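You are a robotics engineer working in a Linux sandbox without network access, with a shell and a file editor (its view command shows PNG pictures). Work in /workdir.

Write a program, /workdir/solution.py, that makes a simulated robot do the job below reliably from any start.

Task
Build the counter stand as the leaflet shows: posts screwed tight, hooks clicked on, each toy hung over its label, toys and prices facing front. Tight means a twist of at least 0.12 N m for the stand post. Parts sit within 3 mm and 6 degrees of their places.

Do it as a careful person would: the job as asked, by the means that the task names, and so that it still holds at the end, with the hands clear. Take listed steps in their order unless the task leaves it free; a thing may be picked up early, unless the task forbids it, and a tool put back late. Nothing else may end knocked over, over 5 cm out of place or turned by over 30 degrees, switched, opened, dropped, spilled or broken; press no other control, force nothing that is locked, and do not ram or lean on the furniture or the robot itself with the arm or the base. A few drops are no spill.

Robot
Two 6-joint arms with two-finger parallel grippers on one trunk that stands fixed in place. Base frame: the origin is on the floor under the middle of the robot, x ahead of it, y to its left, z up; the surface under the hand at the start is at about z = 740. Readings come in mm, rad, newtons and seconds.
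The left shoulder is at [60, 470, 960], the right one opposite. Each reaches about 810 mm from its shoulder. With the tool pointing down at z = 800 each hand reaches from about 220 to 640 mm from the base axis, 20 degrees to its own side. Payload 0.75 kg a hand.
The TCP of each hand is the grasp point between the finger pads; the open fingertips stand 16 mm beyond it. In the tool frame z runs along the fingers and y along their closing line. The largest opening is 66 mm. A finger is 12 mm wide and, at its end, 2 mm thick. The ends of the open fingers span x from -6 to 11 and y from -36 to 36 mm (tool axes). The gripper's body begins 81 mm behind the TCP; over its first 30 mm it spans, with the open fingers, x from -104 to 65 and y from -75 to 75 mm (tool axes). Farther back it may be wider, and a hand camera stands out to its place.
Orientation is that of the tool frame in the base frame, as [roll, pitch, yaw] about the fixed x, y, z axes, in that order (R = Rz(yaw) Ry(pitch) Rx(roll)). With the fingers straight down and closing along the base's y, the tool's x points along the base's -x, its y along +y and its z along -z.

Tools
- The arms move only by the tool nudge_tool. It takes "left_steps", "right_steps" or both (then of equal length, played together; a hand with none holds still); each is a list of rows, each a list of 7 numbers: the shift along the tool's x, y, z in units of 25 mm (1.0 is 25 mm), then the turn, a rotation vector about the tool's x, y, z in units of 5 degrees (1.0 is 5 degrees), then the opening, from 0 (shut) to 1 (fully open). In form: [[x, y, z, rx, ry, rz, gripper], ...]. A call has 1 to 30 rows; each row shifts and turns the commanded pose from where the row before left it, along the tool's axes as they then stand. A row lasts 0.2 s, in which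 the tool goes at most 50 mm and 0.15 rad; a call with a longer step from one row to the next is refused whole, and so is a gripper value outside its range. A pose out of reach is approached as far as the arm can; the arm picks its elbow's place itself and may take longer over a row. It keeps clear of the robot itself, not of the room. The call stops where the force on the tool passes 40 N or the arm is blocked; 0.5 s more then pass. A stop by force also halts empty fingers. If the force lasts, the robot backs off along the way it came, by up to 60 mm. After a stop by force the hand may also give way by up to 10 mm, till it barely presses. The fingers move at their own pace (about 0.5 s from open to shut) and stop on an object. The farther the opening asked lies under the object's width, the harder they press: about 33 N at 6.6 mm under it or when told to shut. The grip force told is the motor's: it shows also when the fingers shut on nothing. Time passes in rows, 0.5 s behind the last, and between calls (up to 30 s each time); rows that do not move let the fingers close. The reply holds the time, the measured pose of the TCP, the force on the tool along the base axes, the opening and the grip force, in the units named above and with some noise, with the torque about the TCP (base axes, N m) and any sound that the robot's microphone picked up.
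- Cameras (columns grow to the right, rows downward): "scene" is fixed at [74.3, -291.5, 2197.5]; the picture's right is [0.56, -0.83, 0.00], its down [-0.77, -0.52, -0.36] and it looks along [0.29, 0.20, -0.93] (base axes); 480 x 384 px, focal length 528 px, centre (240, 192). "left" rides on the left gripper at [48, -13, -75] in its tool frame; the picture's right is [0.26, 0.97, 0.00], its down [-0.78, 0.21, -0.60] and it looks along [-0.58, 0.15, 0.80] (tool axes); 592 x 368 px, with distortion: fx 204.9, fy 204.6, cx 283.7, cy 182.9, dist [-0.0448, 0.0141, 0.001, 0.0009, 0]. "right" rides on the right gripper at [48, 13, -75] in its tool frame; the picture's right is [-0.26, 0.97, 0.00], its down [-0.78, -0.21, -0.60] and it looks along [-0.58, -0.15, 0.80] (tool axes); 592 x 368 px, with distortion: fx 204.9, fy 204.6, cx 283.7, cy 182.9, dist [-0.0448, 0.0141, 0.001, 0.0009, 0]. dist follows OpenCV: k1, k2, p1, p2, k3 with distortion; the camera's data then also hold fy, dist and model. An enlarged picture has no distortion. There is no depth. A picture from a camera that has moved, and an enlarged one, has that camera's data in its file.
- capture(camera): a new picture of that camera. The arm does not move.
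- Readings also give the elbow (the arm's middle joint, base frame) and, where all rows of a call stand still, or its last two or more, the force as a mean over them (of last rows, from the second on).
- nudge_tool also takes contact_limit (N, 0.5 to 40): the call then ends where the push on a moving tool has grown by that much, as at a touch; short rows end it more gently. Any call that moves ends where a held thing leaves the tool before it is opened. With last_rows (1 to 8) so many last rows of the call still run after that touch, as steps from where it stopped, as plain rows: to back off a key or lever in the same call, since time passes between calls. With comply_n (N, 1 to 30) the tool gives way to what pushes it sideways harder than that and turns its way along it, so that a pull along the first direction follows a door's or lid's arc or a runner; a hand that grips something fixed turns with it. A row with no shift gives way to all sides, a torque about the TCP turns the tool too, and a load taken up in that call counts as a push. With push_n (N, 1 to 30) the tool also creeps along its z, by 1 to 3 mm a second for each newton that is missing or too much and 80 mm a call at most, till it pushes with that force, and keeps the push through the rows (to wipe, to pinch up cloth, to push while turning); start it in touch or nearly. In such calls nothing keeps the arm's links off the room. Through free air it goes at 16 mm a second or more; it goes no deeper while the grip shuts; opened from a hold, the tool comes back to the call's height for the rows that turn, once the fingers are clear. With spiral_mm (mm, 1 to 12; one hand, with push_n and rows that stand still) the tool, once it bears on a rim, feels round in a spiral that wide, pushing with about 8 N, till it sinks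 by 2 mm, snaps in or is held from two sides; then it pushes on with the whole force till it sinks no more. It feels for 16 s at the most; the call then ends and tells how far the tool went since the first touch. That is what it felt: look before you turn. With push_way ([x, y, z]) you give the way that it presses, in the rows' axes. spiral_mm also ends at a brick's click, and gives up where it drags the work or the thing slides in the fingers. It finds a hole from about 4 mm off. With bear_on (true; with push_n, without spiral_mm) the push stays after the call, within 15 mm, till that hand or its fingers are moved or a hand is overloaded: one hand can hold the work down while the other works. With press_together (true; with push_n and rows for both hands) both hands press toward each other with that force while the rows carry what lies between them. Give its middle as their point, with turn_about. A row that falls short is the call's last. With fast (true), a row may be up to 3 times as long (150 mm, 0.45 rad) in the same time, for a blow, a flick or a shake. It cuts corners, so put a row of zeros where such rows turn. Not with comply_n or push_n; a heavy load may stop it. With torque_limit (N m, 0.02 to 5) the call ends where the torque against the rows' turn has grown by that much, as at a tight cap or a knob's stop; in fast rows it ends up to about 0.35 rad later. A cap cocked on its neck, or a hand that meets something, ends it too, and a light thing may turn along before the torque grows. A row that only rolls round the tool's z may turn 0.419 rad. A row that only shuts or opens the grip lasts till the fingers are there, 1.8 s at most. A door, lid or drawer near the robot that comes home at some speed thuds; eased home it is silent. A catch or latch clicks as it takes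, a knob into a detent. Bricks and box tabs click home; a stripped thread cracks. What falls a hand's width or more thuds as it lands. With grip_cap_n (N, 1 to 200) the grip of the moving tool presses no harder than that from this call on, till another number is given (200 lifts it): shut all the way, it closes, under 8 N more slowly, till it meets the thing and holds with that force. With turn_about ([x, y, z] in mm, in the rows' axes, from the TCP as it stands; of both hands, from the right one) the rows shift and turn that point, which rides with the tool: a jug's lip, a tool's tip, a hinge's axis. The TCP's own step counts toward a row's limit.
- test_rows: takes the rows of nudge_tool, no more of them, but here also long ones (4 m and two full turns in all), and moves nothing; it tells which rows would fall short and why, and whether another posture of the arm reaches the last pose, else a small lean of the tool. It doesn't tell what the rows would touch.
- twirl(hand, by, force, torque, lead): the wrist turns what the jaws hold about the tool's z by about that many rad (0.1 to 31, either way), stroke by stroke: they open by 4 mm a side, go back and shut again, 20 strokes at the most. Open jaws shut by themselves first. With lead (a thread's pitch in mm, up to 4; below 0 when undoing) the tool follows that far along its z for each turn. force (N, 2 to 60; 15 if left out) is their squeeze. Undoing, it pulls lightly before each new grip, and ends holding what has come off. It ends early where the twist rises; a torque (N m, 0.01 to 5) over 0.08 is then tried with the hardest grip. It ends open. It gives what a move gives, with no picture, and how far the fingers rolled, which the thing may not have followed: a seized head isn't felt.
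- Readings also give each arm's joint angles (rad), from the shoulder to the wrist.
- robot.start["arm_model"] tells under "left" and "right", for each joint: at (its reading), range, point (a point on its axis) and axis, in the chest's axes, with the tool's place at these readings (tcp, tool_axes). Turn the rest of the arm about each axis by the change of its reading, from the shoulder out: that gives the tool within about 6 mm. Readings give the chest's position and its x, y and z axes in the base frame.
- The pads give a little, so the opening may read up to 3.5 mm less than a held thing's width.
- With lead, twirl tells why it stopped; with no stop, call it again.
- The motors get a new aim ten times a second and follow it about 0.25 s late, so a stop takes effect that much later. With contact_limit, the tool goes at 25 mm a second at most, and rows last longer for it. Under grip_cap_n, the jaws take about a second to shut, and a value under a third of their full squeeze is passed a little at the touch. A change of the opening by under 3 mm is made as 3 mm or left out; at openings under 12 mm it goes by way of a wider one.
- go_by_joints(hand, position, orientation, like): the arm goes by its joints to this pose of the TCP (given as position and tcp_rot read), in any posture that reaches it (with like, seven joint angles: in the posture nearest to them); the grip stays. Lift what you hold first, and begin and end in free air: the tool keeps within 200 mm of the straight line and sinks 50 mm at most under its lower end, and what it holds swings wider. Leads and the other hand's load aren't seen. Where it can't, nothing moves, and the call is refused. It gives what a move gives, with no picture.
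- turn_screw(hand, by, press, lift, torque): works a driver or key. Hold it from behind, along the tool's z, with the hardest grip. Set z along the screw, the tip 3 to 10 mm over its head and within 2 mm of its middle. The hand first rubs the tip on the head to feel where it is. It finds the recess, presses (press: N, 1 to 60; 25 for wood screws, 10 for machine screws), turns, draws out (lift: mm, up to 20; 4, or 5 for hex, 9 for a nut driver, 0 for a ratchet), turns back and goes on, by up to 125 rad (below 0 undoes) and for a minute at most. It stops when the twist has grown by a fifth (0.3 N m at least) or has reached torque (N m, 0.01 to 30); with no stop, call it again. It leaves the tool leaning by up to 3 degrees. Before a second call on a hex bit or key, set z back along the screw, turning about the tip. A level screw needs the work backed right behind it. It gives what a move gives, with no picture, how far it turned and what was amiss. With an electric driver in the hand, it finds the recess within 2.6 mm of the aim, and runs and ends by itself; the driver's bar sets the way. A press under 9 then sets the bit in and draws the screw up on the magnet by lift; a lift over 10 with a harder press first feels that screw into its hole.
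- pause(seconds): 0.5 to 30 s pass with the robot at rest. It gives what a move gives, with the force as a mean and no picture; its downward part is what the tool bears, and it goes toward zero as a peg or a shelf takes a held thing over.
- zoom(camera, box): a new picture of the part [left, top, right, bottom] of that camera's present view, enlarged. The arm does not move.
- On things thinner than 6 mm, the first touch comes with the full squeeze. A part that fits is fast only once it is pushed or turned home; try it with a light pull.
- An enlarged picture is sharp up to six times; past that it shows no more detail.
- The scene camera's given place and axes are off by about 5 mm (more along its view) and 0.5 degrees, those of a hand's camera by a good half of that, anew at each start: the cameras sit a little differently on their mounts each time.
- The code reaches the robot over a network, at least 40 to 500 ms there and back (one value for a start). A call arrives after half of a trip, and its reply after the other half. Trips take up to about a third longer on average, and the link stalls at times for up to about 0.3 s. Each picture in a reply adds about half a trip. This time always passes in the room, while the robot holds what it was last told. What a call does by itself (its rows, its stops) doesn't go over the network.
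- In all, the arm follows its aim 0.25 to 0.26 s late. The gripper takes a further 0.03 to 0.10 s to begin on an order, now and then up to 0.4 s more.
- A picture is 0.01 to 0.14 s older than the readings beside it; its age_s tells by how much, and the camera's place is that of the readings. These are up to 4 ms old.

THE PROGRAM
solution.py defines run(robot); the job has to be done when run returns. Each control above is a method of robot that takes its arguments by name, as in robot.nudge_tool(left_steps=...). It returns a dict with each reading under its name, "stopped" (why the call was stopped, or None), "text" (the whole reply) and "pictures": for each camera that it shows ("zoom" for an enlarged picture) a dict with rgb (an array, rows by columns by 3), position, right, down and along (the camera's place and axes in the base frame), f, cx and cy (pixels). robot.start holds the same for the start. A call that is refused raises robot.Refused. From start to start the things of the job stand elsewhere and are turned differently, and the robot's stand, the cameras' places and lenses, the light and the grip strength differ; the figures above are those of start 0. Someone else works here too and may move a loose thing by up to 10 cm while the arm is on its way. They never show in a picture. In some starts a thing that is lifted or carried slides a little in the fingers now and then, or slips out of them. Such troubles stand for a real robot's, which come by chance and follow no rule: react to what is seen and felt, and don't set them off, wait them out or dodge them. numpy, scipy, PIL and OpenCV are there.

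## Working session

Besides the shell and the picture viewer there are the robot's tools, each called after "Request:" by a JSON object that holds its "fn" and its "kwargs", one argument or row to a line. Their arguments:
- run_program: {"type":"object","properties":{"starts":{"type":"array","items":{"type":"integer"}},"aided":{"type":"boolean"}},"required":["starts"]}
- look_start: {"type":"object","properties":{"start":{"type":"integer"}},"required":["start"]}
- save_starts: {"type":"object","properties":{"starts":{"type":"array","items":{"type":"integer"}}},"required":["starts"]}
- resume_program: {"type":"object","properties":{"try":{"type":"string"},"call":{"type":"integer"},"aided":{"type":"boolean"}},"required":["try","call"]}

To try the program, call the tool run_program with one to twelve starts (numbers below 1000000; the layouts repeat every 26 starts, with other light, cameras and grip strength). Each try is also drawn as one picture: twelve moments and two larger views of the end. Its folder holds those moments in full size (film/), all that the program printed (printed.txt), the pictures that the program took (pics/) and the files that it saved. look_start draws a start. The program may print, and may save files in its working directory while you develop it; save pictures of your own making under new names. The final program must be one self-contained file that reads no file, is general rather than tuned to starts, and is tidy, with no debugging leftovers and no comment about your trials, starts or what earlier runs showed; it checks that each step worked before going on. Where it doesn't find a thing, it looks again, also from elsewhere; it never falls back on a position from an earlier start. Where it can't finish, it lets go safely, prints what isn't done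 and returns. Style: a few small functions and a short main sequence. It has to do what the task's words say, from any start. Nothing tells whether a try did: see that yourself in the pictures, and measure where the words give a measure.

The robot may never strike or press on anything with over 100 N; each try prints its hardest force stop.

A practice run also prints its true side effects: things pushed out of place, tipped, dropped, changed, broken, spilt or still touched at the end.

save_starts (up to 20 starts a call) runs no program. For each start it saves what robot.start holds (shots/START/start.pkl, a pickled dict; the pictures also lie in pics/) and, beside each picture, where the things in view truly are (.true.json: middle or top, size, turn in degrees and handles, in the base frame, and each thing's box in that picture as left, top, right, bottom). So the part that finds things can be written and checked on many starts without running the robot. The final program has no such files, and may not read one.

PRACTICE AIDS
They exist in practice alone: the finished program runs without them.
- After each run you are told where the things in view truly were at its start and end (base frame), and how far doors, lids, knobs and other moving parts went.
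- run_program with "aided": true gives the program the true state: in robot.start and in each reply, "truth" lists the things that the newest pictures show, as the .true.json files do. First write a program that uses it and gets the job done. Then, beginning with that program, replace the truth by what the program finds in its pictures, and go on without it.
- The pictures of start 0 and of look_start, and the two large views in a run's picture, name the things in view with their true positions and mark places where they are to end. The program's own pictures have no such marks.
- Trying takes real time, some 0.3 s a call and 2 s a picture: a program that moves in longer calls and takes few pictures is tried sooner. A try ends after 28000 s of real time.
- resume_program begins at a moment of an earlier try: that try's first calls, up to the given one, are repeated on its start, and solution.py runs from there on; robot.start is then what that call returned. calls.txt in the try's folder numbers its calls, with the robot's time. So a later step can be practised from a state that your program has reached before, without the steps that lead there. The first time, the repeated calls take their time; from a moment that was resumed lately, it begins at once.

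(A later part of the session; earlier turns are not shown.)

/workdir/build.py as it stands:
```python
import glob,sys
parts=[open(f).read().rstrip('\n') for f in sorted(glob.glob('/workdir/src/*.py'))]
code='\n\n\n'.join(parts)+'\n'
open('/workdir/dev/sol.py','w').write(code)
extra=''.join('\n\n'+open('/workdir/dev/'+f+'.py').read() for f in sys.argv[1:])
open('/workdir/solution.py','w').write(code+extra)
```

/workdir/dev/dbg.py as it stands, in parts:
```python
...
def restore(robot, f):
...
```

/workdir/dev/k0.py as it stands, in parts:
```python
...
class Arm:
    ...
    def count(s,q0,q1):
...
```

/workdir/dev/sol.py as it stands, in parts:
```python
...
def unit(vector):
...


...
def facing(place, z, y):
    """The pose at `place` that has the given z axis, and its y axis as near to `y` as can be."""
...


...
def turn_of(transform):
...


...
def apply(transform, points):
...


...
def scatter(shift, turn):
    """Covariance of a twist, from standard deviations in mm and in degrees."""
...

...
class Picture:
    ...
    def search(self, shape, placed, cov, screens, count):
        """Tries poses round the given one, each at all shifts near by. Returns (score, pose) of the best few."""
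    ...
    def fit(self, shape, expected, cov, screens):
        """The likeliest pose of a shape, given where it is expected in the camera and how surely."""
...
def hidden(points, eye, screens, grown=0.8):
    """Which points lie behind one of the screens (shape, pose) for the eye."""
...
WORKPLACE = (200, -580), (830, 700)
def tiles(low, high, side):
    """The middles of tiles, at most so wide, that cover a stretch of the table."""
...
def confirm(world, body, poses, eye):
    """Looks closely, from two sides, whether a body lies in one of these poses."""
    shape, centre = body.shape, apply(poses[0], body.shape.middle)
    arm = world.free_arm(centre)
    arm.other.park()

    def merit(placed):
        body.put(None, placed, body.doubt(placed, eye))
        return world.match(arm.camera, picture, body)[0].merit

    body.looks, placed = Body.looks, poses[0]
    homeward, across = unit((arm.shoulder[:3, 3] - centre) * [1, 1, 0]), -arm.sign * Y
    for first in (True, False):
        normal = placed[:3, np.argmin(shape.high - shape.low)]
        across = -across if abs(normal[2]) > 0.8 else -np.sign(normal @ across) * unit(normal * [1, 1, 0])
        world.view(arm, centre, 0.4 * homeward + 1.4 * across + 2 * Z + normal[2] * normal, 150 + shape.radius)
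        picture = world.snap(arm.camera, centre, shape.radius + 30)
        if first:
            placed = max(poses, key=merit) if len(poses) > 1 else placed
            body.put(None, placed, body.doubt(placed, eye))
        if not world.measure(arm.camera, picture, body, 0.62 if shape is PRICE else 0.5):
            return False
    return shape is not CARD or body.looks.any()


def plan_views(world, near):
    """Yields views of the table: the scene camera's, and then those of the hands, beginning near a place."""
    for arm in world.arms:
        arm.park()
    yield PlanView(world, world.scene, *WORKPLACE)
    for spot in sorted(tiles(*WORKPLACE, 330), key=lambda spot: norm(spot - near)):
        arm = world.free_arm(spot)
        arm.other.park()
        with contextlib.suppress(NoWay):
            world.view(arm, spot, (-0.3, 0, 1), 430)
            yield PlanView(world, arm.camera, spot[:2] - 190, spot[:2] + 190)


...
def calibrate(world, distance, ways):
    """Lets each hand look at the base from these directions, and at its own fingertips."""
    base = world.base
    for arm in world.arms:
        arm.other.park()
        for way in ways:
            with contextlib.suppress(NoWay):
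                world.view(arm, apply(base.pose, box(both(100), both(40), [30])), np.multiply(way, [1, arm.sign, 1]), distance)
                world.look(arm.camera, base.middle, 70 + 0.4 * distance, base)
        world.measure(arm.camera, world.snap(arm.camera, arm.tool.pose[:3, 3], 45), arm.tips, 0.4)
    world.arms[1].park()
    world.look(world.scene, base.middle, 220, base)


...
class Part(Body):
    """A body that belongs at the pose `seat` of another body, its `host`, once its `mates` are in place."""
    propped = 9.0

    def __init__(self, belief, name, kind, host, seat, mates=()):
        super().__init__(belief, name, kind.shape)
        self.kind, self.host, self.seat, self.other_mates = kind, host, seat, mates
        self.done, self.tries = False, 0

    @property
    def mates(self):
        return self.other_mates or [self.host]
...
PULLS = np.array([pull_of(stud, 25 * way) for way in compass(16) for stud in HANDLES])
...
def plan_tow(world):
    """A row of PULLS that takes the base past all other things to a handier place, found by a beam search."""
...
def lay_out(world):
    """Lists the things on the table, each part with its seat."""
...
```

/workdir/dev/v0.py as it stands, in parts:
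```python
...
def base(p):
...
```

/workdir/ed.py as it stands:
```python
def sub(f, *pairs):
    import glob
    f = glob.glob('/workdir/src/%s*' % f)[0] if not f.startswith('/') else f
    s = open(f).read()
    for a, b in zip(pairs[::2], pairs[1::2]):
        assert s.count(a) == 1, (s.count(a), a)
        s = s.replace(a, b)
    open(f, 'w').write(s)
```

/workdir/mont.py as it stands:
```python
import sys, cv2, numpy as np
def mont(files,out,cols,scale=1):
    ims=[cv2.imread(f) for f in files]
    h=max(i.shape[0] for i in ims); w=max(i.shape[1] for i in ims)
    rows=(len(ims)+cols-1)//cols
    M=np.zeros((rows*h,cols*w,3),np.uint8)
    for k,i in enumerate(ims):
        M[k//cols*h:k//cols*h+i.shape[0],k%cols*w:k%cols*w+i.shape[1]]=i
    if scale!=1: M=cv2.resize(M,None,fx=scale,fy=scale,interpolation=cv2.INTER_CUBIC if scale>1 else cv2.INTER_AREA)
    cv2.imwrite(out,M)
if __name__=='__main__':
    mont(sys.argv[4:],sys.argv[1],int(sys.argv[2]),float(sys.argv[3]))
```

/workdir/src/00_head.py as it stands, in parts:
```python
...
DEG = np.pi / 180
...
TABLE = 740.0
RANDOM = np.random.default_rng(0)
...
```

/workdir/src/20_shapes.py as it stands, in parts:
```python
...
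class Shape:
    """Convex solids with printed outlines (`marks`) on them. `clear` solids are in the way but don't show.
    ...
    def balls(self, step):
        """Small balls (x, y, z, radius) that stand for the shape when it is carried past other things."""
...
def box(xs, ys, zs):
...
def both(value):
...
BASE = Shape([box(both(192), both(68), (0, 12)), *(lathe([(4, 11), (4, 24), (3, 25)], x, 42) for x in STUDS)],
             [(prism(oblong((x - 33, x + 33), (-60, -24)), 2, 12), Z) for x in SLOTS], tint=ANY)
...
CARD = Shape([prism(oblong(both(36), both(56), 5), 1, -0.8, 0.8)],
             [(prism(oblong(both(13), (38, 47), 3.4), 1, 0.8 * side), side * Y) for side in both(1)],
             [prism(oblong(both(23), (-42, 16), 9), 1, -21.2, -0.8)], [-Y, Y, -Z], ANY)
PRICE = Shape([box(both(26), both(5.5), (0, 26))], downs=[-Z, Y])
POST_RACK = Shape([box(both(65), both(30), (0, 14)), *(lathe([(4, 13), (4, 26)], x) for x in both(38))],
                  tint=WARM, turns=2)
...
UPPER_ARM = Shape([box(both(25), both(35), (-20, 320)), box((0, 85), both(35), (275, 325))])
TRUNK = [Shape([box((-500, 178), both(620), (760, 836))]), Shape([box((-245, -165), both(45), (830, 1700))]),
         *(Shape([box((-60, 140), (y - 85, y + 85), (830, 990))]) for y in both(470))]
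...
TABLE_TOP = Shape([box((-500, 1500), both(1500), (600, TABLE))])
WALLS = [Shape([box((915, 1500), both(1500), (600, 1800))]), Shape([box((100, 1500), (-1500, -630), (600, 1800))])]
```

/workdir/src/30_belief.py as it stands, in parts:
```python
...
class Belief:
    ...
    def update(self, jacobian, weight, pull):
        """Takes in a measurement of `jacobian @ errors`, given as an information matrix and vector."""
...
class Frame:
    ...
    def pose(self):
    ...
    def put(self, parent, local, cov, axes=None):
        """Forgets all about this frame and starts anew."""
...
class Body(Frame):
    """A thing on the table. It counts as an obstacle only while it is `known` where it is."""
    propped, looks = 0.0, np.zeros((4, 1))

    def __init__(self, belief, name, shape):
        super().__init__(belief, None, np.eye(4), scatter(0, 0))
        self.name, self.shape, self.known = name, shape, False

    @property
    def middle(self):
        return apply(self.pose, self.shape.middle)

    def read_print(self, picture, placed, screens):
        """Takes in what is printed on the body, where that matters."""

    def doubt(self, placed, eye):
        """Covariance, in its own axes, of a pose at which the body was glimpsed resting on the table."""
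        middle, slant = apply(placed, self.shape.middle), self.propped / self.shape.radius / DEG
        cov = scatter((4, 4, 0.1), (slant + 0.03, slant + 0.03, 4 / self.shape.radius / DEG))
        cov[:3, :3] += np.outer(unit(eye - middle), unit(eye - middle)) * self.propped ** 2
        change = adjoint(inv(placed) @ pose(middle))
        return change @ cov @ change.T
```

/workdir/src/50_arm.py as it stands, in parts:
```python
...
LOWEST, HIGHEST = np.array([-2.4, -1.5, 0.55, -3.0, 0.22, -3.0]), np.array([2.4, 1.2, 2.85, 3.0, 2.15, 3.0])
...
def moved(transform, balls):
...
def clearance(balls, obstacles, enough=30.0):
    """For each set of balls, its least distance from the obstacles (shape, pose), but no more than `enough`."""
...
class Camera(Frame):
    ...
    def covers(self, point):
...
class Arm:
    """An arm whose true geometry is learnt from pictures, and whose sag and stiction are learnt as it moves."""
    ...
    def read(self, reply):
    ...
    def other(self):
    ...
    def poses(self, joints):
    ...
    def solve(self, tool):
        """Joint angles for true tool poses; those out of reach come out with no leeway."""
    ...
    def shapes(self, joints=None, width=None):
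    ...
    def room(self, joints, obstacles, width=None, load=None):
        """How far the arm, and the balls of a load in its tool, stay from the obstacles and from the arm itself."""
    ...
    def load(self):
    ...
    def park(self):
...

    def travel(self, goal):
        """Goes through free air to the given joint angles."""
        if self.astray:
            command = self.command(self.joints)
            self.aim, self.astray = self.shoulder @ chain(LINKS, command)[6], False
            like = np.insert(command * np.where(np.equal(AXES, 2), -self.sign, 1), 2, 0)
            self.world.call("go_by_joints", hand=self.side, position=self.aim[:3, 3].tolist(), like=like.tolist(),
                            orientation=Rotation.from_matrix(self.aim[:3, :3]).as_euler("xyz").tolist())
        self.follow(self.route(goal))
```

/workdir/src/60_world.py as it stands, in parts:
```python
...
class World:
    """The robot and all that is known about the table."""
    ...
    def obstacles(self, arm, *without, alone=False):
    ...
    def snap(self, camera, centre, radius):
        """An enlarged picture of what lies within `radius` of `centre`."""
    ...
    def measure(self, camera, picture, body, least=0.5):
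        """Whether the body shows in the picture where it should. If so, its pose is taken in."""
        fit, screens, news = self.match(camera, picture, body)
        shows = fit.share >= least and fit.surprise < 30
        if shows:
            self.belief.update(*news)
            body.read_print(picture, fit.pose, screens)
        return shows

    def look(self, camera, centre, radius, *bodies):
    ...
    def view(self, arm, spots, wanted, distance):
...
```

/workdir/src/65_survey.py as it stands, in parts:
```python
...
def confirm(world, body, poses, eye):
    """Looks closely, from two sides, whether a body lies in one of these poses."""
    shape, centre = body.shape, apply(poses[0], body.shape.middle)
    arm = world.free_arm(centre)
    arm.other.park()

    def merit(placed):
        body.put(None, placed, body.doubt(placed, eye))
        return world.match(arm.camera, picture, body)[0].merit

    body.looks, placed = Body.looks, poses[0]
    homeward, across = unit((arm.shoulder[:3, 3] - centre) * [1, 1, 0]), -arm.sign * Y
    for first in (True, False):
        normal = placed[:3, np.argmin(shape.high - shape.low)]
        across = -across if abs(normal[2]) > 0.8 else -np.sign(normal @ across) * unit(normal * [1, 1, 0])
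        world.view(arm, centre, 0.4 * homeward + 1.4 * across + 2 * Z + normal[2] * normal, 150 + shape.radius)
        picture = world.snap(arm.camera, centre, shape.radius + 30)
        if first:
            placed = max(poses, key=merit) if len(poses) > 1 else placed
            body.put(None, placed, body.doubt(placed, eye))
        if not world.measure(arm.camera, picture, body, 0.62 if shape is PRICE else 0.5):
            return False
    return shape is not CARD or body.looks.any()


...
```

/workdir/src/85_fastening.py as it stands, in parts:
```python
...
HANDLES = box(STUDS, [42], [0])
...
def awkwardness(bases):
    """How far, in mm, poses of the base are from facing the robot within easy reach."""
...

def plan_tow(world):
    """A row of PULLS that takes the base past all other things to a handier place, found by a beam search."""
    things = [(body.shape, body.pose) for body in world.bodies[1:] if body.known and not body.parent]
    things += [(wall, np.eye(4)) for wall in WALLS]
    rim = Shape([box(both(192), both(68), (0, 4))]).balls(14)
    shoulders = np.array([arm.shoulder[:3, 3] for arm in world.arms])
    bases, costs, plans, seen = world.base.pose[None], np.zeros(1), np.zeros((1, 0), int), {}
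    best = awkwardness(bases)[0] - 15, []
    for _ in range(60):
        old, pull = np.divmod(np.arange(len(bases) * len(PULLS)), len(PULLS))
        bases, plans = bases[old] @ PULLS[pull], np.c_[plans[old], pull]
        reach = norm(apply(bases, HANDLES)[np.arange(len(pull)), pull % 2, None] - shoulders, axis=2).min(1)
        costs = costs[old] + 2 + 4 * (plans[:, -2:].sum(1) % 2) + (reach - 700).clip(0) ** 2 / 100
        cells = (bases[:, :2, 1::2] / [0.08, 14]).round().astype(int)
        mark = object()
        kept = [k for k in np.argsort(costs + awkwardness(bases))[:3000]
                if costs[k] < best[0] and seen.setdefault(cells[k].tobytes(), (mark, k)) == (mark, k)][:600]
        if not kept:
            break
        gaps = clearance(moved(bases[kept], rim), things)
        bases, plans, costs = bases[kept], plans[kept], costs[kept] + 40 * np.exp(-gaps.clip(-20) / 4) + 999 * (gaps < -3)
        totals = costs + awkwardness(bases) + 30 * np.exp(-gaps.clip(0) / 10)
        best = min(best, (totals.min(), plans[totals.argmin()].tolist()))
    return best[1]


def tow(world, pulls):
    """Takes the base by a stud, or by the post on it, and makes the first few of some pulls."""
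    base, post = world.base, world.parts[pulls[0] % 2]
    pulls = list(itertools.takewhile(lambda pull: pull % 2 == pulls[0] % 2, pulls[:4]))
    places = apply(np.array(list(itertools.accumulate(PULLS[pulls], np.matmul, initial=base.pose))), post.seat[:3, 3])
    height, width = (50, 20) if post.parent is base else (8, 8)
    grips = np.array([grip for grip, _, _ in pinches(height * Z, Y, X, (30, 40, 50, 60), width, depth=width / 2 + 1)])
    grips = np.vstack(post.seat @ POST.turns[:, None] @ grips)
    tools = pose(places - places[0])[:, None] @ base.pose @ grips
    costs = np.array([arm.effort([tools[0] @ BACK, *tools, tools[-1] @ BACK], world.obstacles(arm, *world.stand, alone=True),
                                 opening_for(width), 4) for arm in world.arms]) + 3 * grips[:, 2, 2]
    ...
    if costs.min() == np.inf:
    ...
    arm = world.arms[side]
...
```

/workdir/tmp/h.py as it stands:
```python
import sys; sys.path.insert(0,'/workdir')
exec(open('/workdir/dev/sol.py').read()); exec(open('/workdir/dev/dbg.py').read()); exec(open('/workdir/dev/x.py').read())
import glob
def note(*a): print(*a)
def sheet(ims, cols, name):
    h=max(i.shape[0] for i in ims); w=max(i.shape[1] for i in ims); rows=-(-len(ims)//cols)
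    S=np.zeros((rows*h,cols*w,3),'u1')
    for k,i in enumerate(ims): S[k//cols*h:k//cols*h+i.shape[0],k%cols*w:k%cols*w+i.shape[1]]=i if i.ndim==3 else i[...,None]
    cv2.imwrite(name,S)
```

```bash
cd /workdir && for s in 4 25; do ./lg 030_start$s 'CAND price|CONFIRM price|price_holder|BADBODY|MISSING|PRINT price' | grep -B6 'CONFIRM price holder True' | tail -7; done; ./lg 030_start25 'CAND price' | awk '$7>0.5' | tail -22; ./lg 030_start25 'CONFIRM|fit ._leaf' | cut -c1-120 | grep -v price
```

```text
[193 474s c66] CONFIRM price holder False [578.35 -357.76 733.71]
[193 474s c66] CAND price holder 0.39 [0.35] [543 -384 730.]
[195 480s c66] PRINT price holder 1 [0.35]
[195 480s c66] fit r_price_holder ok share 0.75 sur 16.3 inno [-4.2 2.8 18.4 -16.8 41.8 8.4] at [531.1 -376.5 741.1]
[197 486s c66] PRINT price holder 0 [0.35]
[197 486s c66] fit r_price_holder ok share 0.63 sur 9.7 inno [1 2.6 -2.6 0.7 -0.2 -4.4] at [532.3 -378.4 740.9]
[197 486s c66] CONFIRM price holder True [532.28 -378.38 740.87]
[192 546s c87] fit l_price_holder ok share 0.75 sur 19.7 inno [-2.4 16.1 -17.4 -24.9 -1.3 -2.1] at [588.6 398.9 728.6]
[192 546s c87] CONFIRM price holder False [588.63 398.94 728.59]
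[192 546s c87] CAND price holder 0.34 [0.21 0.2] [479 415 741.]
[192 546s c87] CAND price holder 0.34 [0.35 0.35] [292 -177 752.]
[196 558s c87] fit r_price_holder ok share 0.98 sur 0.1 inno [-0.8 -1.4 0.3 -0.2 -0.5 0.6] at [293 -177.2 752.5]
[199 569s c88] fit r_price_holder ok share 0.98 sur 1.1 inno [0.5 -1 -0.6 -0.2 0.3 -0.5] at [293.6 -177.1 752.1]
[199 569s c88] CONFIRM price holder True [293.56 -177.1 752.12]
[73 137s c30] CAND price holder 0.83 [0.85 0.85] [292 -177 752.]
[79 161s c30] CAND price holder 0.79 [0.74 0.74] [832 196 757.]
[84 180s c31] CAND price holder 0.78 [0.78 0.77] [285 -332 753.]
[91 204s c32] CAND price holder 0.72 [0.32] [792 314 753.]
[91 204s c32] CAND price holder 0.69 [0.54 0.22] [765 318 752.]
[95 220s c33] CAND price holder 0.69 [0.62] [835 293 754.]
[95 220s c33] CAND price holder 0.67 [0.64 0.65] [354 -196 754.]
[100 236s c33] CAND price holder 0.55 [0.56] [756 322 752.]
[173 478s c81] CAND price holder 0.79 [0.75 0.75] [832 196 757.]
[25 34s c3] CONFIRM base True [491.91 71.61 752.51]
[61 91s c9] CONFIRM header True [263.35 80.88 770.43]
[65 106s c16] CONFIRM bar True [349.02 103.09 766.37]
[69 117s c17] CONFIRM rack True [343.46 456.09 752.99]
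[73 137s c27] CONFIRM toy card True [374.68 597.37 755.57]
[103 253s c42] fit l_leaflet FAIL share 0.19 sur 0.5 inno [-0.3 0.4 -0.9 0.1 0.1 0.3] at [675.9 131.5 869]
[103 253s c42] CONFIRM leaflet False [675.87 131.48 869]
[106 273s c53] CONFIRM rack False [652.42 343.58 760.75]
[108 278s c54] CONFIRM rack False [317.55 433.59 760.74]
[110 282s c55] CONFIRM rack False [585.58 329.97 760.75]
[112 287s c55] CONFIRM rack False [372.86 162.53 760.75]
[114 290s c55] CONFIRM rack False [460.91 167.67 760.75]
[116 294s c55] CONFIRM rack False [464.82 69.44 760.75]
[118 298s c56] CONFIRM rack False [500.14 168.16 760.75]
[122 313s c56] CONFIRM rack False [814.1 -542.49 760.75]
[124 319s c57] CONFIRM rack False [783.54 -540.2 760.75]
[127 331s c57] CONFIRM rack False [510.64 46.21 760.74]
[129 335s c57] CONFIRM rack False [504.01 224.54 760.75]
[132 346s c58] CONFIRM rack False [800.64 -496.94 760.74]
[135 355s c59] CONFIRM rack False [309.74 20.68 760.75]
[137 359s c59] CONFIRM rack False [296.93 64.06 760.75]
[139 364s c61] CONFIRM rack False [343.6 334.14 760.75]
[143 374s c63] CONFIRM rack True [336.57 435.22 750.03]
[147 389s c66] CONFIRM post True [605.58 392.29 865.83]
[151 404s c73] CONFIRM toy card True [475.32 435 753.47]
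[155 413s c74] CONFIRM toy card False [603.29 360.56 749.2]
[159 424s c75] CONFIRM toy card False [496.58 442.34 744.78]
[162 437s c76] CONFIRM toy card False [667.26 -483.43 748.17]
[165 451s c77] CONFIRM toy card False [627.5 376.39 747.6]
[168 464s c78] CONFIRM toy card False [689.34 -507.85 747.95]
[171 473s c79] CONFIRM toy card False [772.95 -566.78 742.72]
[173 478s c79] CONFIRM toy card False [805.13 -585.28 741.31]
[210 612s c106] CONFIRM toy card True [448.79 353.86 753.63]
[212 624s c113] CONFIRM rack False [510.57 163.49 760.72]
[214 626s c114] CONFIRM rack False [456.18 170.05 760.76]
[216 630s c114] CONFIRM rack False [461.37 52.35 760.75]
[218 635s c115] CONFIRM rack False [337.67 438.62 760.76]
[220 640s c115] CONFIRM rack False [513.59 100.33 760.72]
[222 644s c116] CONFIRM rack False [508.48 207.59 760.73]
[224 650s c117] CONFIRM rack False [176.8 113.25 760.75]
[226 654s c118] CONFIRM rack False [176.5 208.42 760.75]
[228 659s c119] CONFIRM rack False [176.58 161.01 760.75]
[231 672s c123] CONFIRM toy card False [290.09 400.85 787.9]
[235 687s c126] CONFIRM toy card False [239.94 131.55 790.98]
[245 719s c137] CONFIRM toy card False [526 -197.46 745.89]
[249 738s c147] CONFIRM rack True [527.9 -234.57 760.76]
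[253 753s c151] CONFIRM toy card False [525.52 -213.88 776.94]
[253 753s c152] CONFIRM toy card False [525.52 -213.88 776.94]
[257 766s c154] CONFIRM hook True [511.42 -166.75 781]
[261 776s c155] CONFIRM hook True [510.59 -214.28 780.96]
[265 787s c155] CONFIRM hook True [511.34 -260.47 780.79]
[275 830s c177] CONFIRM toy card False [293.25 434.92 791.11]
[279 841s c178] CONFIRM toy card True [261.49 436.11 758.08]
[289 870s c187] CONFIRM hook True [508.37 -373.76 759.06]
[299 904s c199] CONFIRM post True [585.06 318.8 865.71]
```

```bash
cd /workdir && cat > tmp/t8.py <<'E'
exec(open('/workdir/tmp/h.py').read())
class R: pass
for s in range(40):
    r=R(); r.start=pickle.load(open(f'shots/{s}/start.pkl','rb')); w=World(r)
    eye=w.scene.pose[:3,3]; P=tiles(*WORKPLACE,30)
    sc=[p for a in w.arms for p in a.shapes(a.solve(facing((40, 250 * a.sign, 1120), -Z, a.sign * X)))]
    print(s,eye.round(),hidden(P,eye,sc).mean().round(2),hidden(P,eye,[(t,np.eye(4)) for t in TRUNK]).mean().round(2),np.mean([w.scene.covers(p) for p in P]).round(2),end=' | ' if s%2==0 else '\n')
E
python tmp/t8.py
```

```text
0 [  74. -292. 2198.] 0.0 0.0 1.0 | 1 [  63. -294. 2194.] 0.0 0.0 1.0
2 [  34. -631. 1548.] 0.04 0.0 0.99 | 3 [ -54. -550. 2073.] 0.0 0.0 1.0
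4 [  34.  170. 1901.] 0.0 0.0 1.0 | 5 [ 149.  -63. 1961.] 0.0 0.0 1.0
6 [  20.  -25. 2312.] 0.0 0.0 1.0 | 7 [ 253.  276. 1831.] 0.0 0.0 1.0
8 [ 170. -678. 1642.] 0.0 0.0 1.0 | 9 [ 144. -548. 1699.] 0.0 0.0 1.0
10 [ 246. -215. 1916.] 0.0 0.0 1.0 | 11 [  66. -197. 2255.] 0.0 0.0 1.0
12 [  36.  236. 2263.] 0.0 0.0 1.0 | 13 [   5.  -73. 2290.] 0.0 0.0 1.0
14 [-100.  552. 1758.] 0.15 0.01 1.0 | 15 [  30. -238. 2200.] 0.0 0.0 1.0
16 [ 115.  485. 2208.] 0.0 0.0 1.0 | 17 [  41.  127. 2272.] 0.0 0.0 1.0
18 [  35. -340. 1889.] 0.0 0.0 1.0 | 19 [ -21. -345. 2232.] 0.0 0.0 1.0
20 [-170. -642. 1454.] 0.74 0.08 1.0 | 21 [  27.  -72. 2271.] 0.0 0.0 1.0
22 [ -28. -310. 1722.] 0.03 0.0 0.99 | 23 [ 210. -458. 1774.] 0.0 0.0 1.0
24 [ 152.  265. 1947.] 0.0 0.0 1.0 | 25 [-799. 1019. 2008.] 0.34 0.12 1.0
26 [ 152.  223. 1903.] 0.0 0.0 1.0 | 27 [ 352. -645. 1662.] 0.0 0.0 0.99
28 [ 289. -859. 1946.] 0.0 0.0 0.99 | 29 [ -28.    1. 2261.] 0.0 0.0 1.0
30 [  36.   92. 1908.] 0.0 0.0 1.0 | 31 [  24. -645. 1653.] 0.01 0.0 0.99
32 [ -21.  -98. 2291.] 0.0 0.0 1.0 | 33 [  34.  -76. 2187.] 0.0 0.0 1.0
34 [  41. -617. 1637.] 0.0 0.0 1.0 | 35 [ 274. -196. 1916.] 0.0 0.0 1.0
36 [ 192.   75. 1938.] 0.0 0.0 1.0 | 37 [  69.  254. 1907.] 0.0 0.0 1.0
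38 [  63.  471. 2215.] 0.0 0.0 1.0 | 39 [  54. -292. 1897.] 0.0 0.0 1.0
```

```bash
cd /workdir && cat > tmp/t8.py <<'E'
exec(open('/workdir/tmp/h.py').read())
class R: pass
def berth(self, eye):
    usual = self.solve(facing((40, 250 * self.sign, 1120), -Z, self.sign * X))
    others = np.pad(box(self.sign*np.array([-2.3,-1.9,1.9, 2.3]), (-0.3, 0.2, 0.7), (1, 1.6, 2.2)), [(0, 0), (0, 3)]) + [0, 0, 0, 0, 0.6, 0]
    fixed=[(s,np.eye(4)) for s in (*TRUNK,*WALLS,TABLE_TOP)]
    ok=(self.room(others,fixed)>29)&(self.sign*self.poses(others)[6][:,1,3]>150)
    C=[usual,*others[ok]]; P=tiles(*WORKPLACE,30)
    h=[hidden(P,eye,self.shapes(j)).mean()+0.01*norm(j-usual) for j in C]
    k=np.argmin(h); return len(C),k,C[k][:3],round(h[k],2),round(h[0],2),self.poses(C[k])[6][:3,3].round()
for s in (2,14,20,22,25):
    r=R(); r.start=pickle.load(open(f'shots/{s}/start.pkl','rb')); w=World(r)
    eye=w.scene.pose[:3,3]
    for a in w.arms: print(s,berth(a,eye))
print(a.solve(facing((40, 250 * a.sign, 1120), -Z, a.sign * X)))
E
python tmp/t8.py; python mont.py tmp/m.png 3 1 shots/{20,25,28}/pics/*scene.png
```

```text
2 (17, np.int64(0), array([-1.66, -0.44,  1.8 ]), np.float64(0.0), np.float64(0.0), array([  40.,  250., 1120.]))
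2 (17, np.int64(0), array([ 1.66, -0.44,  1.8 ]), np.float64(0.04), np.float64(0.04), array([  40., -250., 1120.]))
14 (17, np.int64(9), array([1.9, 0.7, 1. ]), np.float64(0.04), np.float64(0.15), array([-162., 1118.,  979.]))
14 (17, np.int64(0), array([ 1.66, -0.44,  1.8 ]), np.float64(0.0), np.float64(0.0), array([  40., -250., 1120.]))
20 (17, np.int64(0), array([-1.66, -0.44,  1.8 ]), np.float64(0.0), np.float64(0.0), array([  40.,  250., 1120.]))
20 (17, np.int64(16), array([-2.3,  0.7,  1. ]), np.float64(0.05), np.float64(0.74), array([-397., -981.,  979.]))
22 (17, np.int64(0), array([-1.66, -0.44,  1.8 ]), np.float64(0.0), np.float64(0.0), array([  40.,  250., 1120.]))
22 (17, np.int64(2), array([ 2.3, -0.3,  2.2]), np.float64(0.01), np.float64(0.03), array([-188., -193., 1007.]))
25 (17, np.int64(16), array([2.3, 0.7, 1. ]), np.float64(0.09), np.float64(0.34), array([-397.,  981.,  979.]))
25 (17, np.int64(0), array([ 1.66, -0.44,  1.8 ]), np.float64(0.0), np.float64(0.0), array([  40., -250., 1120.]))
[ 1.66 -0.44  1.8   0.    1.78  0.09]
```

View /workdir/tmp/m.png

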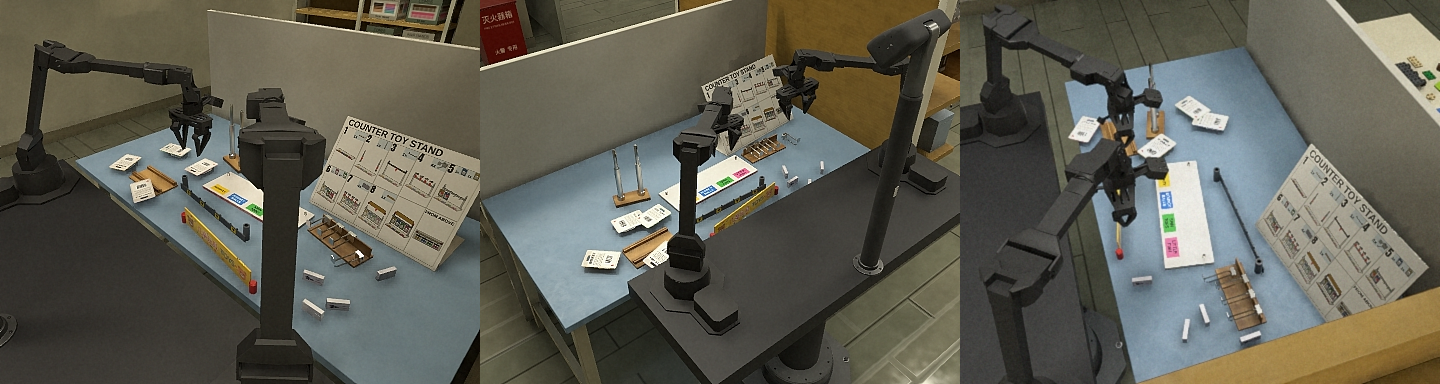

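```bash
cd /workdir && cat > tmp/p.py <<'E'
from ed import sub
sub('20', "(-500, 178)", "(-500, 183)")
sub('30', "cov = scatter((4, 4, 0.1), (slant + 0.03, slant + 0.03, 4 / self.shape.radius / DEG))",
 "cov = scatter((self.spread, self.spread, 0.1), (slant + 0.03, slant + 0.03, 4 / self.shape.radius / DEG))",
 "propped, looks = 0.0, np.zeros((4, 1))", "spread, propped, looks = 12.0, 0.0, np.zeros((4, 1))")
sub('70', "    propped = 9.0\n", "    spread, propped = 4.0, 9.0\n")
sub('50', '''    def travel(self, goal):''', '''    def duck(self, eye, spots):
        """If the arm hides many of the spots from the eye, takes it to a place over the trunk where it hides few."""
        if hidden(spots, eye, self.shapes()).mean() > 0.05:
            postures = RANDOM.uniform(LOWEST + 0.05, HIGHEST - 0.05, (3000, 6)) * [1, 1, 1, 0, 1, 0]
            x, y = self.poses(postures)[6][:, :2, 3].T
            postures = postures[(abs(x) < 200) & (abs(y) < 600)]
            self.travel(min([self.joints, *postures[self.room(postures, self.world.obstacles(self)) > 29]],
                            key=lambda joints: hidden(spots, eye, self.shapes(joints)).sum()))

    def travel(self, goal):''')
sub('65', '''def plan_views(world, near):
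    """Yields views of the table: the scene camera's, and then those of the hands, beginning near a place."""
    for arm in world.arms:
        arm.park()
''', '''def clear_view(world):
    """Takes the arms out of the scene camera's view of the table."""
    for arm in world.arms:
        arm.park()
    for arm in world.arms:
        with contextlib.suppress(NoWay):
            arm.duck(world.scene.pose[:3, 3], tiles(*WORKPLACE, 50))


def plan_views(world, near):
    """Yields views of the table: the scene camera's, and then those of the hands, beginning near a place."""
    clear_view(world)
''', "    world.arms[1].park()\n", "    clear_view(world)\n",
'''        world.view(arm, centre, 0.4 * homeward''', '''        spots = (centre + apply(placed, box(*zip(shape.low, shape.high)))) / 2
        world.view(arm, spots, 0.4 * homeward''',
"    return shape is not CARD or body.looks.any()\n", '''    return is_credible(world, body)


def is_credible(world, body):
    """Whether a find lies above the table, is no second find of the same thing, and bears the print that it should."""
    shape, others = body.shape, [other for other in world.bodies if other.known and other.shape is body.shape]
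    printed = {CARD: body.looks.any(), PRICE: body.looks.max() > 0.55 or abs(body.pose[2, 1]) > 0.99}.get(shape, True)
    return (printed and apply(body.pose, np.vstack(shape.ends))[:, 2].min() > TABLE - 8
            and all(norm(other.middle - body.middle) > 8 for other in others))
''')
E
python tmp/p.py 2>&1 || (cp tmp/p.py p_.py; python p_.py; rm p_.py); python build.py dbg x e9; cat > tmp/t8.py <<'E'
exec(open('/workdir/tmp/h.py').read())
class R: pass
def tr(self,g): self.joints=g; print(self.side,g,self.poses(g)[6][:3,3].round())
Arm.travel=tr
for s in (14,20,25):
    r=R(); r.start=pickle.load(open(f'shots/{s}/start.pkl','rb')); w=World(r); lay_out(w); t=time.time()
    clear_view(w); print(s,hidden(tiles(*WORKPLACE,30),w.scene.pose[:3,3],[p for a in w.arms for p in a.shapes()]).mean(),time.time()-t)
for d in sorted(glob.glob('runs/030_*')):
    w=restore(None,d+'/state_seen.pkl')
    print(d,min(apply(b.pose, np.vstack(b.shape.ends))[:, 2].min().round(1) for b in w.bodies if b.known),[b.looks.max().round(2).item() for b in w.parts if b.shape is PRICE])
E
python tmp/t8.py
```

```text
left [-1.66 -0.44  1.8   0.    1.78 -0.09] [  40.  250. 1120.]
right [ 1.66 -0.44  1.8   0.    1.78  0.09] [  40. -250. 1120.]
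left [ 0.47 -1.38  1.35 -0.    1.15  0.  ] [ -39.  420. 1462.]
14 0.0 0.28928256034851074
left [-1.66 -0.44  1.8   0.    1.78 -0.09] [  40.  250. 1120.]
right [ 1.66 -0.44  1.8   0.    1.78  0.09] [  40. -250. 1120.]
right [-0.12 -1.25  1.29  0.    0.41 -0.  ] [-106. -450. 1592.]
20 0.0022148394241417496 0.24220633506774902
left [-1.66 -0.44  1.8   0.    1.78 -0.09] [  40.  250. 1120.]
right [ 1.66 -0.44  1.8   0.    1.78  0.09] [  40. -250. 1120.]
left [-0.45 -1.44  0.76  0.    1.96  0.  ] [-200.  595. 1348.]
25 0.03765227021040975 0.27307677268981934
runs/030_start0 734.7 [0.86, 0.84, 0.84, 0.86]
runs/030_start1 735.6 [0.85, 0.84, 0.86, 0.6]
runs/030_start10 734.3 [0.84, 0.84, 0.84, 0.84]
runs/030_start11 734.1 [0.85, 0.82, 0.84, 0.85]
runs/030_start12 735.1 [0.77, 0.85, 0.84, 0.5]
runs/030_start2 737.6 [0.84, 0.86, 0.24, 0.6]
runs/030_start25 736.5 [0.83, 0.86, 0.61, 0.0]
runs/030_start3 734.7 [0.84, 0.85, 0.87, 0.84]
runs/030_start4 726.8 [0.85, 0.86, 0.85, 0.48]
runs/030_start6 735.9 [0.83, 0.86, 0.85, 0.8]
runs/030_start7 735.8 [0.83, 0.85, 0.73, 0.24]
runs/030_start8 737.1 [0.86, 0.62, 0.85, 0.62]
```

```bash
cd /workdir && cat > p_.py <<'E'
from ed import sub
s=open('src/65_survey.py').read()
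a=s.index('    body.looks, placed = Body.looks'); b=s.index('def clear_view')
s=s[:a]+'''    body.looks, placed, shares = Body.looks, poses[0], []
    homeward, across = unit((arm.shoulder[:3, 3] - centre) * [1, 1, 0]), -arm.sign * Y
    while np.count_nonzero(shares) < 2:
        normal = placed[:3, np.argmin(shape.high - shape.low)]
        across = -across if abs(normal[2]) > 0.8 else -np.sign(normal @ across) * unit(normal * [1, 1, 0])
        spots = (centre + apply(placed, box(*zip(shape.low, shape.high)))) / 2
        world.view(arm, spots, 0.4 * homeward + 1.4 * across + 2 * Z + normal[2] * normal, 150 + shape.radius)
        picture = world.snap(arm.camera, centre, shape.radius + 30)
        if not shares:
            placed = max(poses, key=merit) if len(poses) > 1 else placed
            body.put(None, placed, body.doubt(placed, eye))
        shares.append(world.measure(arm.camera, picture, body, 0.62 if shape is PRICE else 0.5))
        if shares.count(0) > len(shares) / 2:
            return False
    printed = {CARD: body.looks.any(), PRICE: body.looks.max() > 0.55 or sum(shares) > 1.5}.get(shape, True)
    twin = any(other.known and other.shape is shape and norm(other.middle - body.middle) < 8 for other in world.bodies)
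    return printed and not twin and apply(body.pose, np.vstack(shape.ends))[:, 2].min() > TABLE - 10


'''+s[b:]
open('src/65_survey.py','w').write(s)
sub('60','''"""Whether the body shows in the picture where it should. If so, its pose is taken in."""''','''"""Takes in a body's pose and returns how much of its outline shows; 0 if it is not where it should be."""''',
'''        shows = fit.share >= least and fit.surprise < 30
        if shows:
            self.belief.update(*news)
            body.read_print(picture, fit.pose, screens)
        return shows
''','''        if fit.share < least or fit.surprise > 30:
            return 0
        self.belief.update(*news)
        body.read_print(picture, fit.pose, screens)
        return fit.share
''')
E
python p_.py; python build.py dbg x; cat > tmp/t7.py <<'E'
exec(open('/workdir/tmp/h.py').read())
for f in sys.argv[1:]:
    w=restore(None,glob.glob(f'runs/{f}/state_seen.pkl')[0])
    [setattr(b,'shape',POST_RACK) for b in w.bodies if b.shape is None]
    t=time.time(); p=plan_tow(w); T=w.base.pose; print('\n',f,T[:2,3].round(),round(turn_of(T)[2]/DEG),p,round(time.time()-t,1))
    for k in p: T=T@PULLS[k]; print(k%2,T[:2,3].round(),round(turn_of(T)[2]/DEG),end='; ')
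E
ls runs/029*/state*; python tmp/t7.py 029_start22 030_start{0,1,8,12}
```

```text
runs/029_start22/state_seen.pkl
runs/029_start25/state_seen.pkl
runs/029_start31/state_seen.pkl
runs/029_start35/state_seen.pkl

 029_start22 [683. 185.] 175 [7, 9, 7, 9, 9, 9, 9, 9, 7] 0.1
1 [670. 173.] 178; 1 [667. 160.] -178; 1 [656. 146.] -174; 1 [655. 133.] -170; 1 [655. 120.] -166; 1 [655. 107.] -162; 1 [657.  94.] -158; 1 [659.  82.] -154; 1 [655.  64.] -150; 
 030_start0 [598. 140.] -90 [] 0.1

 030_start1 [549.  39.] -80 [28, 23, 25] 0.0
0 [542.  18.] -78; 1 [527.  28.] -81; 1 [514.  29.] -86; 
 030_start8 [555.  34.] -96 [] 0.0

 030_start12 [541.  59.] -18 [10, 10, 10, 12] 0.4
0 [535.  76.] -22; 0 [529.  92.] -25; 0 [524. 109.] -29; 0 [513. 129.] -31; 
```

```bash
cd /workdir && cat >> tmp/h.py <<'E'
def topdown(w, extra=(), k=0.5):
    im=np.full((int(750*k),int(1400*k),3),255,'u1')
    def dr(shape,T,col):
        E=apply(T,np.vstack(shape.ends)); U=(np.c_[760-E[:,1],930-E[:,0]]*k).round().astype(int).reshape(-1,2,2)
        cv2.polylines(im,list(U),False,col,1,cv2.LINE_AA)
    for s,T in extra: dr(s,T,(0,180,0))
    for b in w.bodies:
        if b.known: dr(b.shape,b.pose,(0,0,200) if b is w.base else (0,0,0))
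    return cv2.rectangle(im,(0,0),im.shape[1::-1],(200,0,0))
E
cat > tmp/t7.py <<'E'
exec(open('/workdir/tmp/h.py').read())
ims=[]
for f in sys.argv[1:]:
    w=restore(None,glob.glob(f'runs/{f}/state_seen.pkl')[0])
    [setattr(b,'shape',POST_RACK) for b in w.bodies if b.shape is None]
    t=time.time(); p=plan_tow(w); T=w.base.pose; print(f,T[:2,3].round(),round(turn_of(T)[2]/DEG),p,round(time.time()-t,1),end=' -> ')
    ex=[]
    for k in p: T=T@PULLS[k]; ex.append((BASE,T))
    print(T[:2,3].round(),round(turn_of(T)[2]/DEG))
    ims.append(topdown(w,ex[::-3]))
sheet(ims,3,'tmp/m.png')
E
python tmp/t7.py 029_start22 030_start{0,1,8,12,2}
```

```text
029_start22 [683. 185.] 175 [7, 9, 7, 9, 9, 9, 9, 9, 7] 0.0 -> [655.  64.] -150
030_start0 [598. 140.] -90 [] 0.1 -> [598. 140.] -90
030_start1 [549.  39.] -80 [28, 23, 25] 0.0 -> [514.  29.] -86
030_start8 [555.  34.] -96 [] 0.0 -> [555.  34.] -96
030_start12 [541.  59.] -18 [10, 10, 10, 12] 0.5 -> [513. 129.] -31
030_start2 [511.  25.] -100 [24, 24, 20] 0.0 -> [478.  36.] -88
```

View /workdir/tmp/m.png

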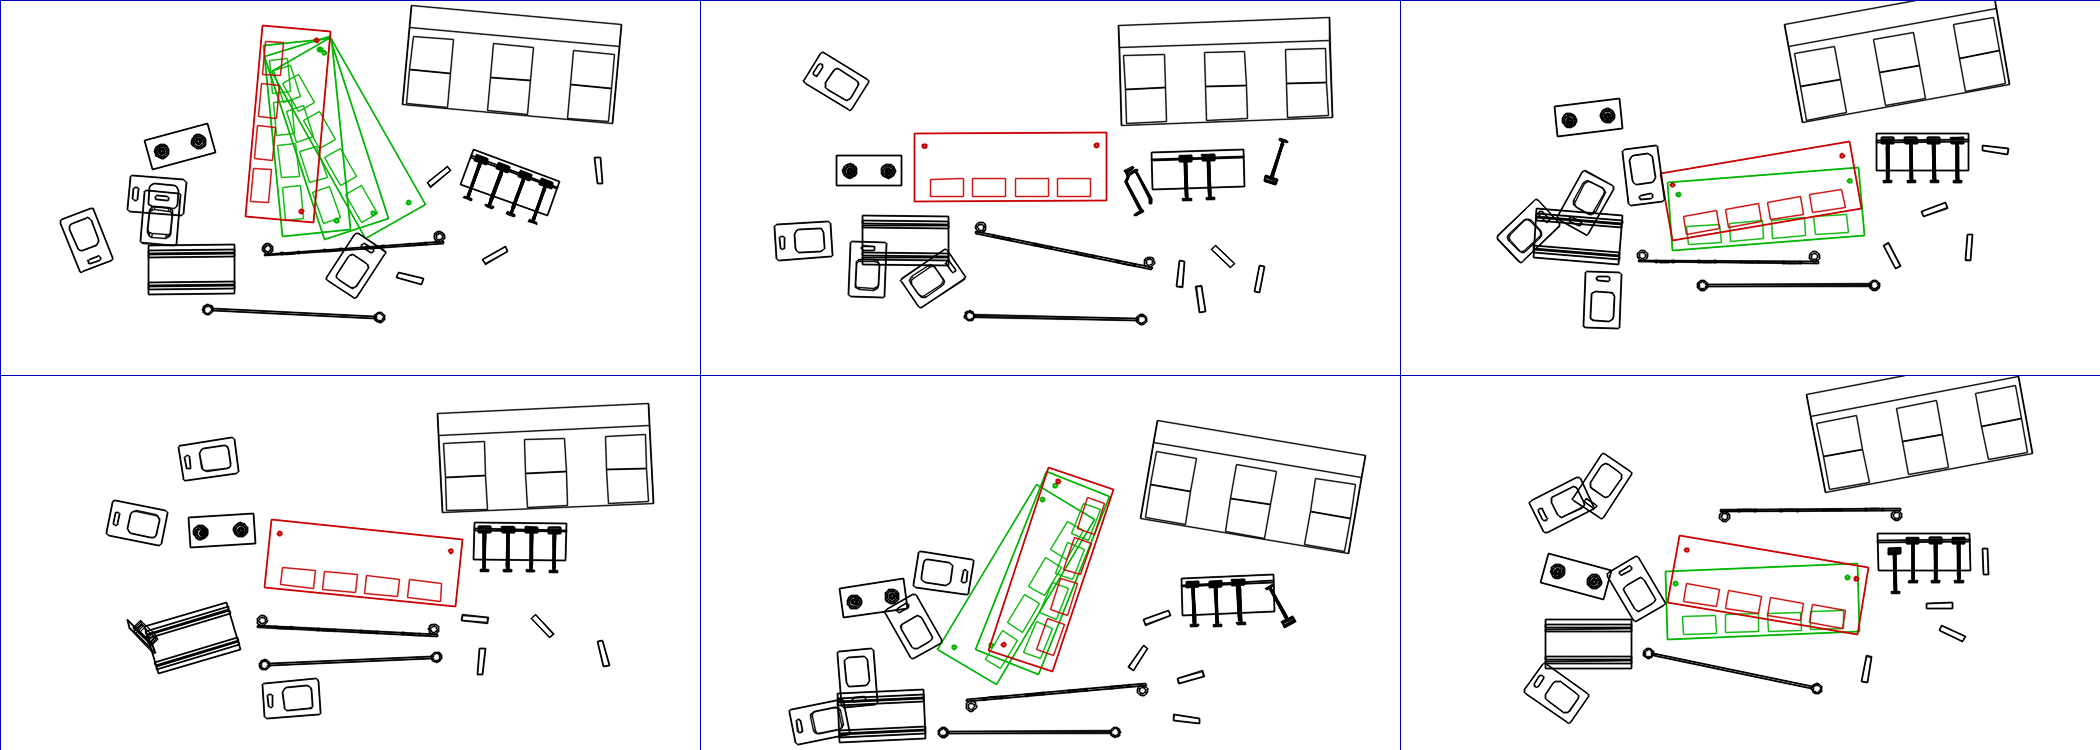

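```bash
cd /workdir && cat > p_.py <<'E'
s=open('src/85_fastening.py').read()
a=s.index('def plan_tow'); b=s.index('def tow(')
s=s[:a]+'''def plan_tow(world):
    """A row of PULLS that takes the base past all other things to a handier place, found by a spreading search."""
    things = world.things(*world.stand) + [(shape, np.eye(4)) for shape in WALLS]
    rim = Shape([box(both(192), both(68), (0, 4))]).balls(14) + [0, 0, 4, 0]
    shoulders = np.array([arm.shoulder[:3, 3] for arm in world.arms])
    bases, costs, plans, cheapest = world.base.pose[None], np.zeros(1), np.zeros((1, 0), "i1"), np.full(128 ** 3, np.inf)
    best, tight = (awkwardness(bases)[0] - 25, []), min(clearance(moved(bases[0], rim), things) - 1, 0)
    while len(bases):
        old, pull = np.divmod(np.arange(len(bases) * len(PULLS)), len(PULLS))
        before, bases, plans = bases[old], bases[old] @ PULLS[pull], np.c_[plans[old], pull.astype("i1")]
        studs = apply(np.array([before, bases]), HANDLES)[:, np.arange(len(pull)), pull % 2, None]
        reach = norm(studs - shoulders, axis=3).max(0).min(1)
        costs = costs[old] + 1 + 3 * (plans[:, -2:].sum(1) % 2) + np.interp(reach, (700, 770, 771), (0, 3, 999))
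        cells = np.c_[bases[:, :2, 3] / 11, np.arctan2(bases[:, 0, 0], bases[:, 1, 0]) / 0.06].round().astype(int)
        cells, order = cells % 128 @ 128 ** np.arange(3), np.argsort(costs)
        kept = order[np.unique(cells[order], return_index=True)[1]]
        kept = kept[costs[kept] < np.minimum(cheapest[cells[kept]] - 10, best[0])]
        kept = kept[np.argsort(costs[kept] + awkwardness(bases[kept]) / 10)[:2000]]
        if not len(kept):
            break
        cheapest[cells[kept]] = costs[kept]
        gaps = clearance(moved(bases[kept], rim), things)
        bases, plans, costs = bases[kept], plans[kept], costs[kept] + 10 * np.exp(-gaps.clip(0) / 5) + 999 * (gaps < tight)
        totals = costs + awkwardness(bases) + 20 * np.exp(-gaps.clip(0) / 10)
        best = min(best, (totals.min(), plans[totals.argmin()].tolist()))
    return best[1]


'''+s[b:]
open('src/85_fastening.py','w').write(s)
E
python p_.py; python build.py dbg x;python tmp/t7.py 029_start22 030_start{0,1,8,12,2}
```

```text
Traceback (most recent call last):
  File "/workdir/tmp/t7.py", line 6, in <module>
    t=time.time(); p=plan_tow(w); T=w.base.pose; print(f,T[:2,3].round(),round(turn_of(T)[2]/DEG),p,round(time.time()-t,1),end=' -> ')
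                     ~~~~~~~~^^^
  File "<string>", line 1736, in plan_tow
  File "<string>", line 948, in stand
AttributeError: 'World' object has no attribute 'parts'. Did you mean: 'arms'?
```

View /workdir/tmp/m.png

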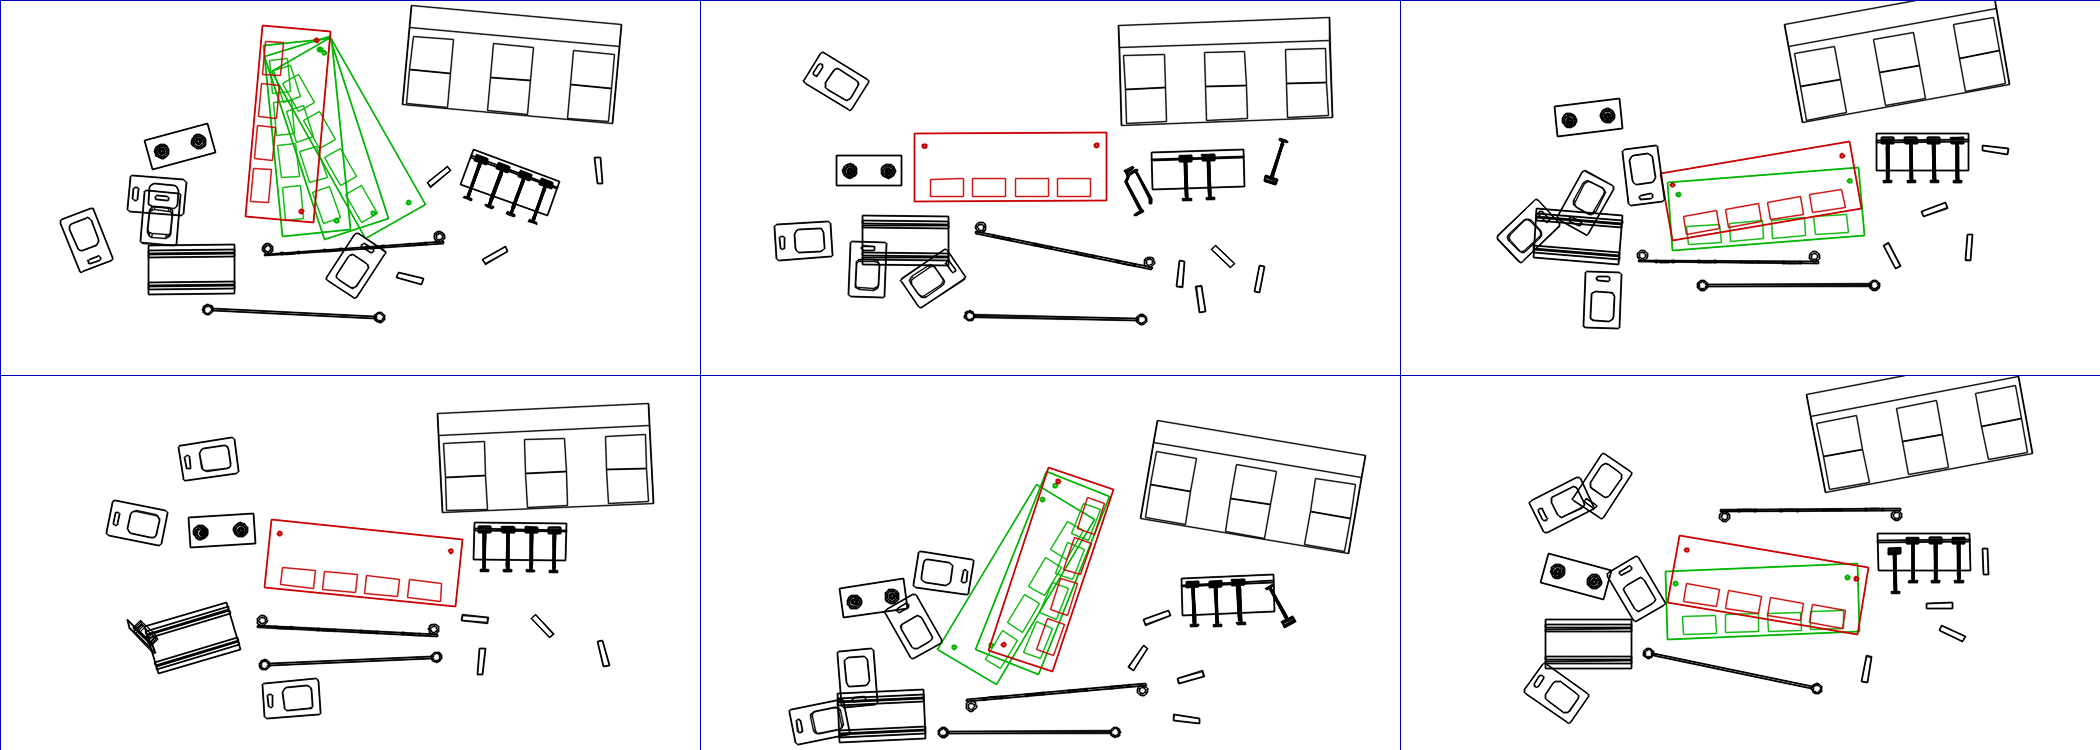

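```bash
cd /workdir && sed -i "s/^    \[setattr/    w.__dict__.setdefault('parts',[]); [setattr/" tmp/t7.py && python tmp/t7.py 029_start22 030_start{0,1,8,12,2}
```

```text
029_start22 [683. 185.] 175 [9, 11, 9, 9, 7, 9, 7, 7, 7] 0.2 -> [658.  58.] -151
030_start0 [598. 140.] -90 [] 0.1 -> [598. 140.] -90
030_start1 [549.  39.] -80 [26, 27, 21, 27] 0.1 -> [506.  27.] -87
030_start8 [555.  34.] -96 [] 0.1 -> [555.  34.] -96
030_start12 [541.  59.] -18 [6, 12, 14, 12, 10, 27, 25, 25, 27, 27, 27, 27, 25, 12, 8, 6, 23, 27] 5.0 -> [453.  86.] -82
030_start2 [511.  25.] -100 [22, 26, 24, 21] 0.1 -> [463.  38.] -90
```

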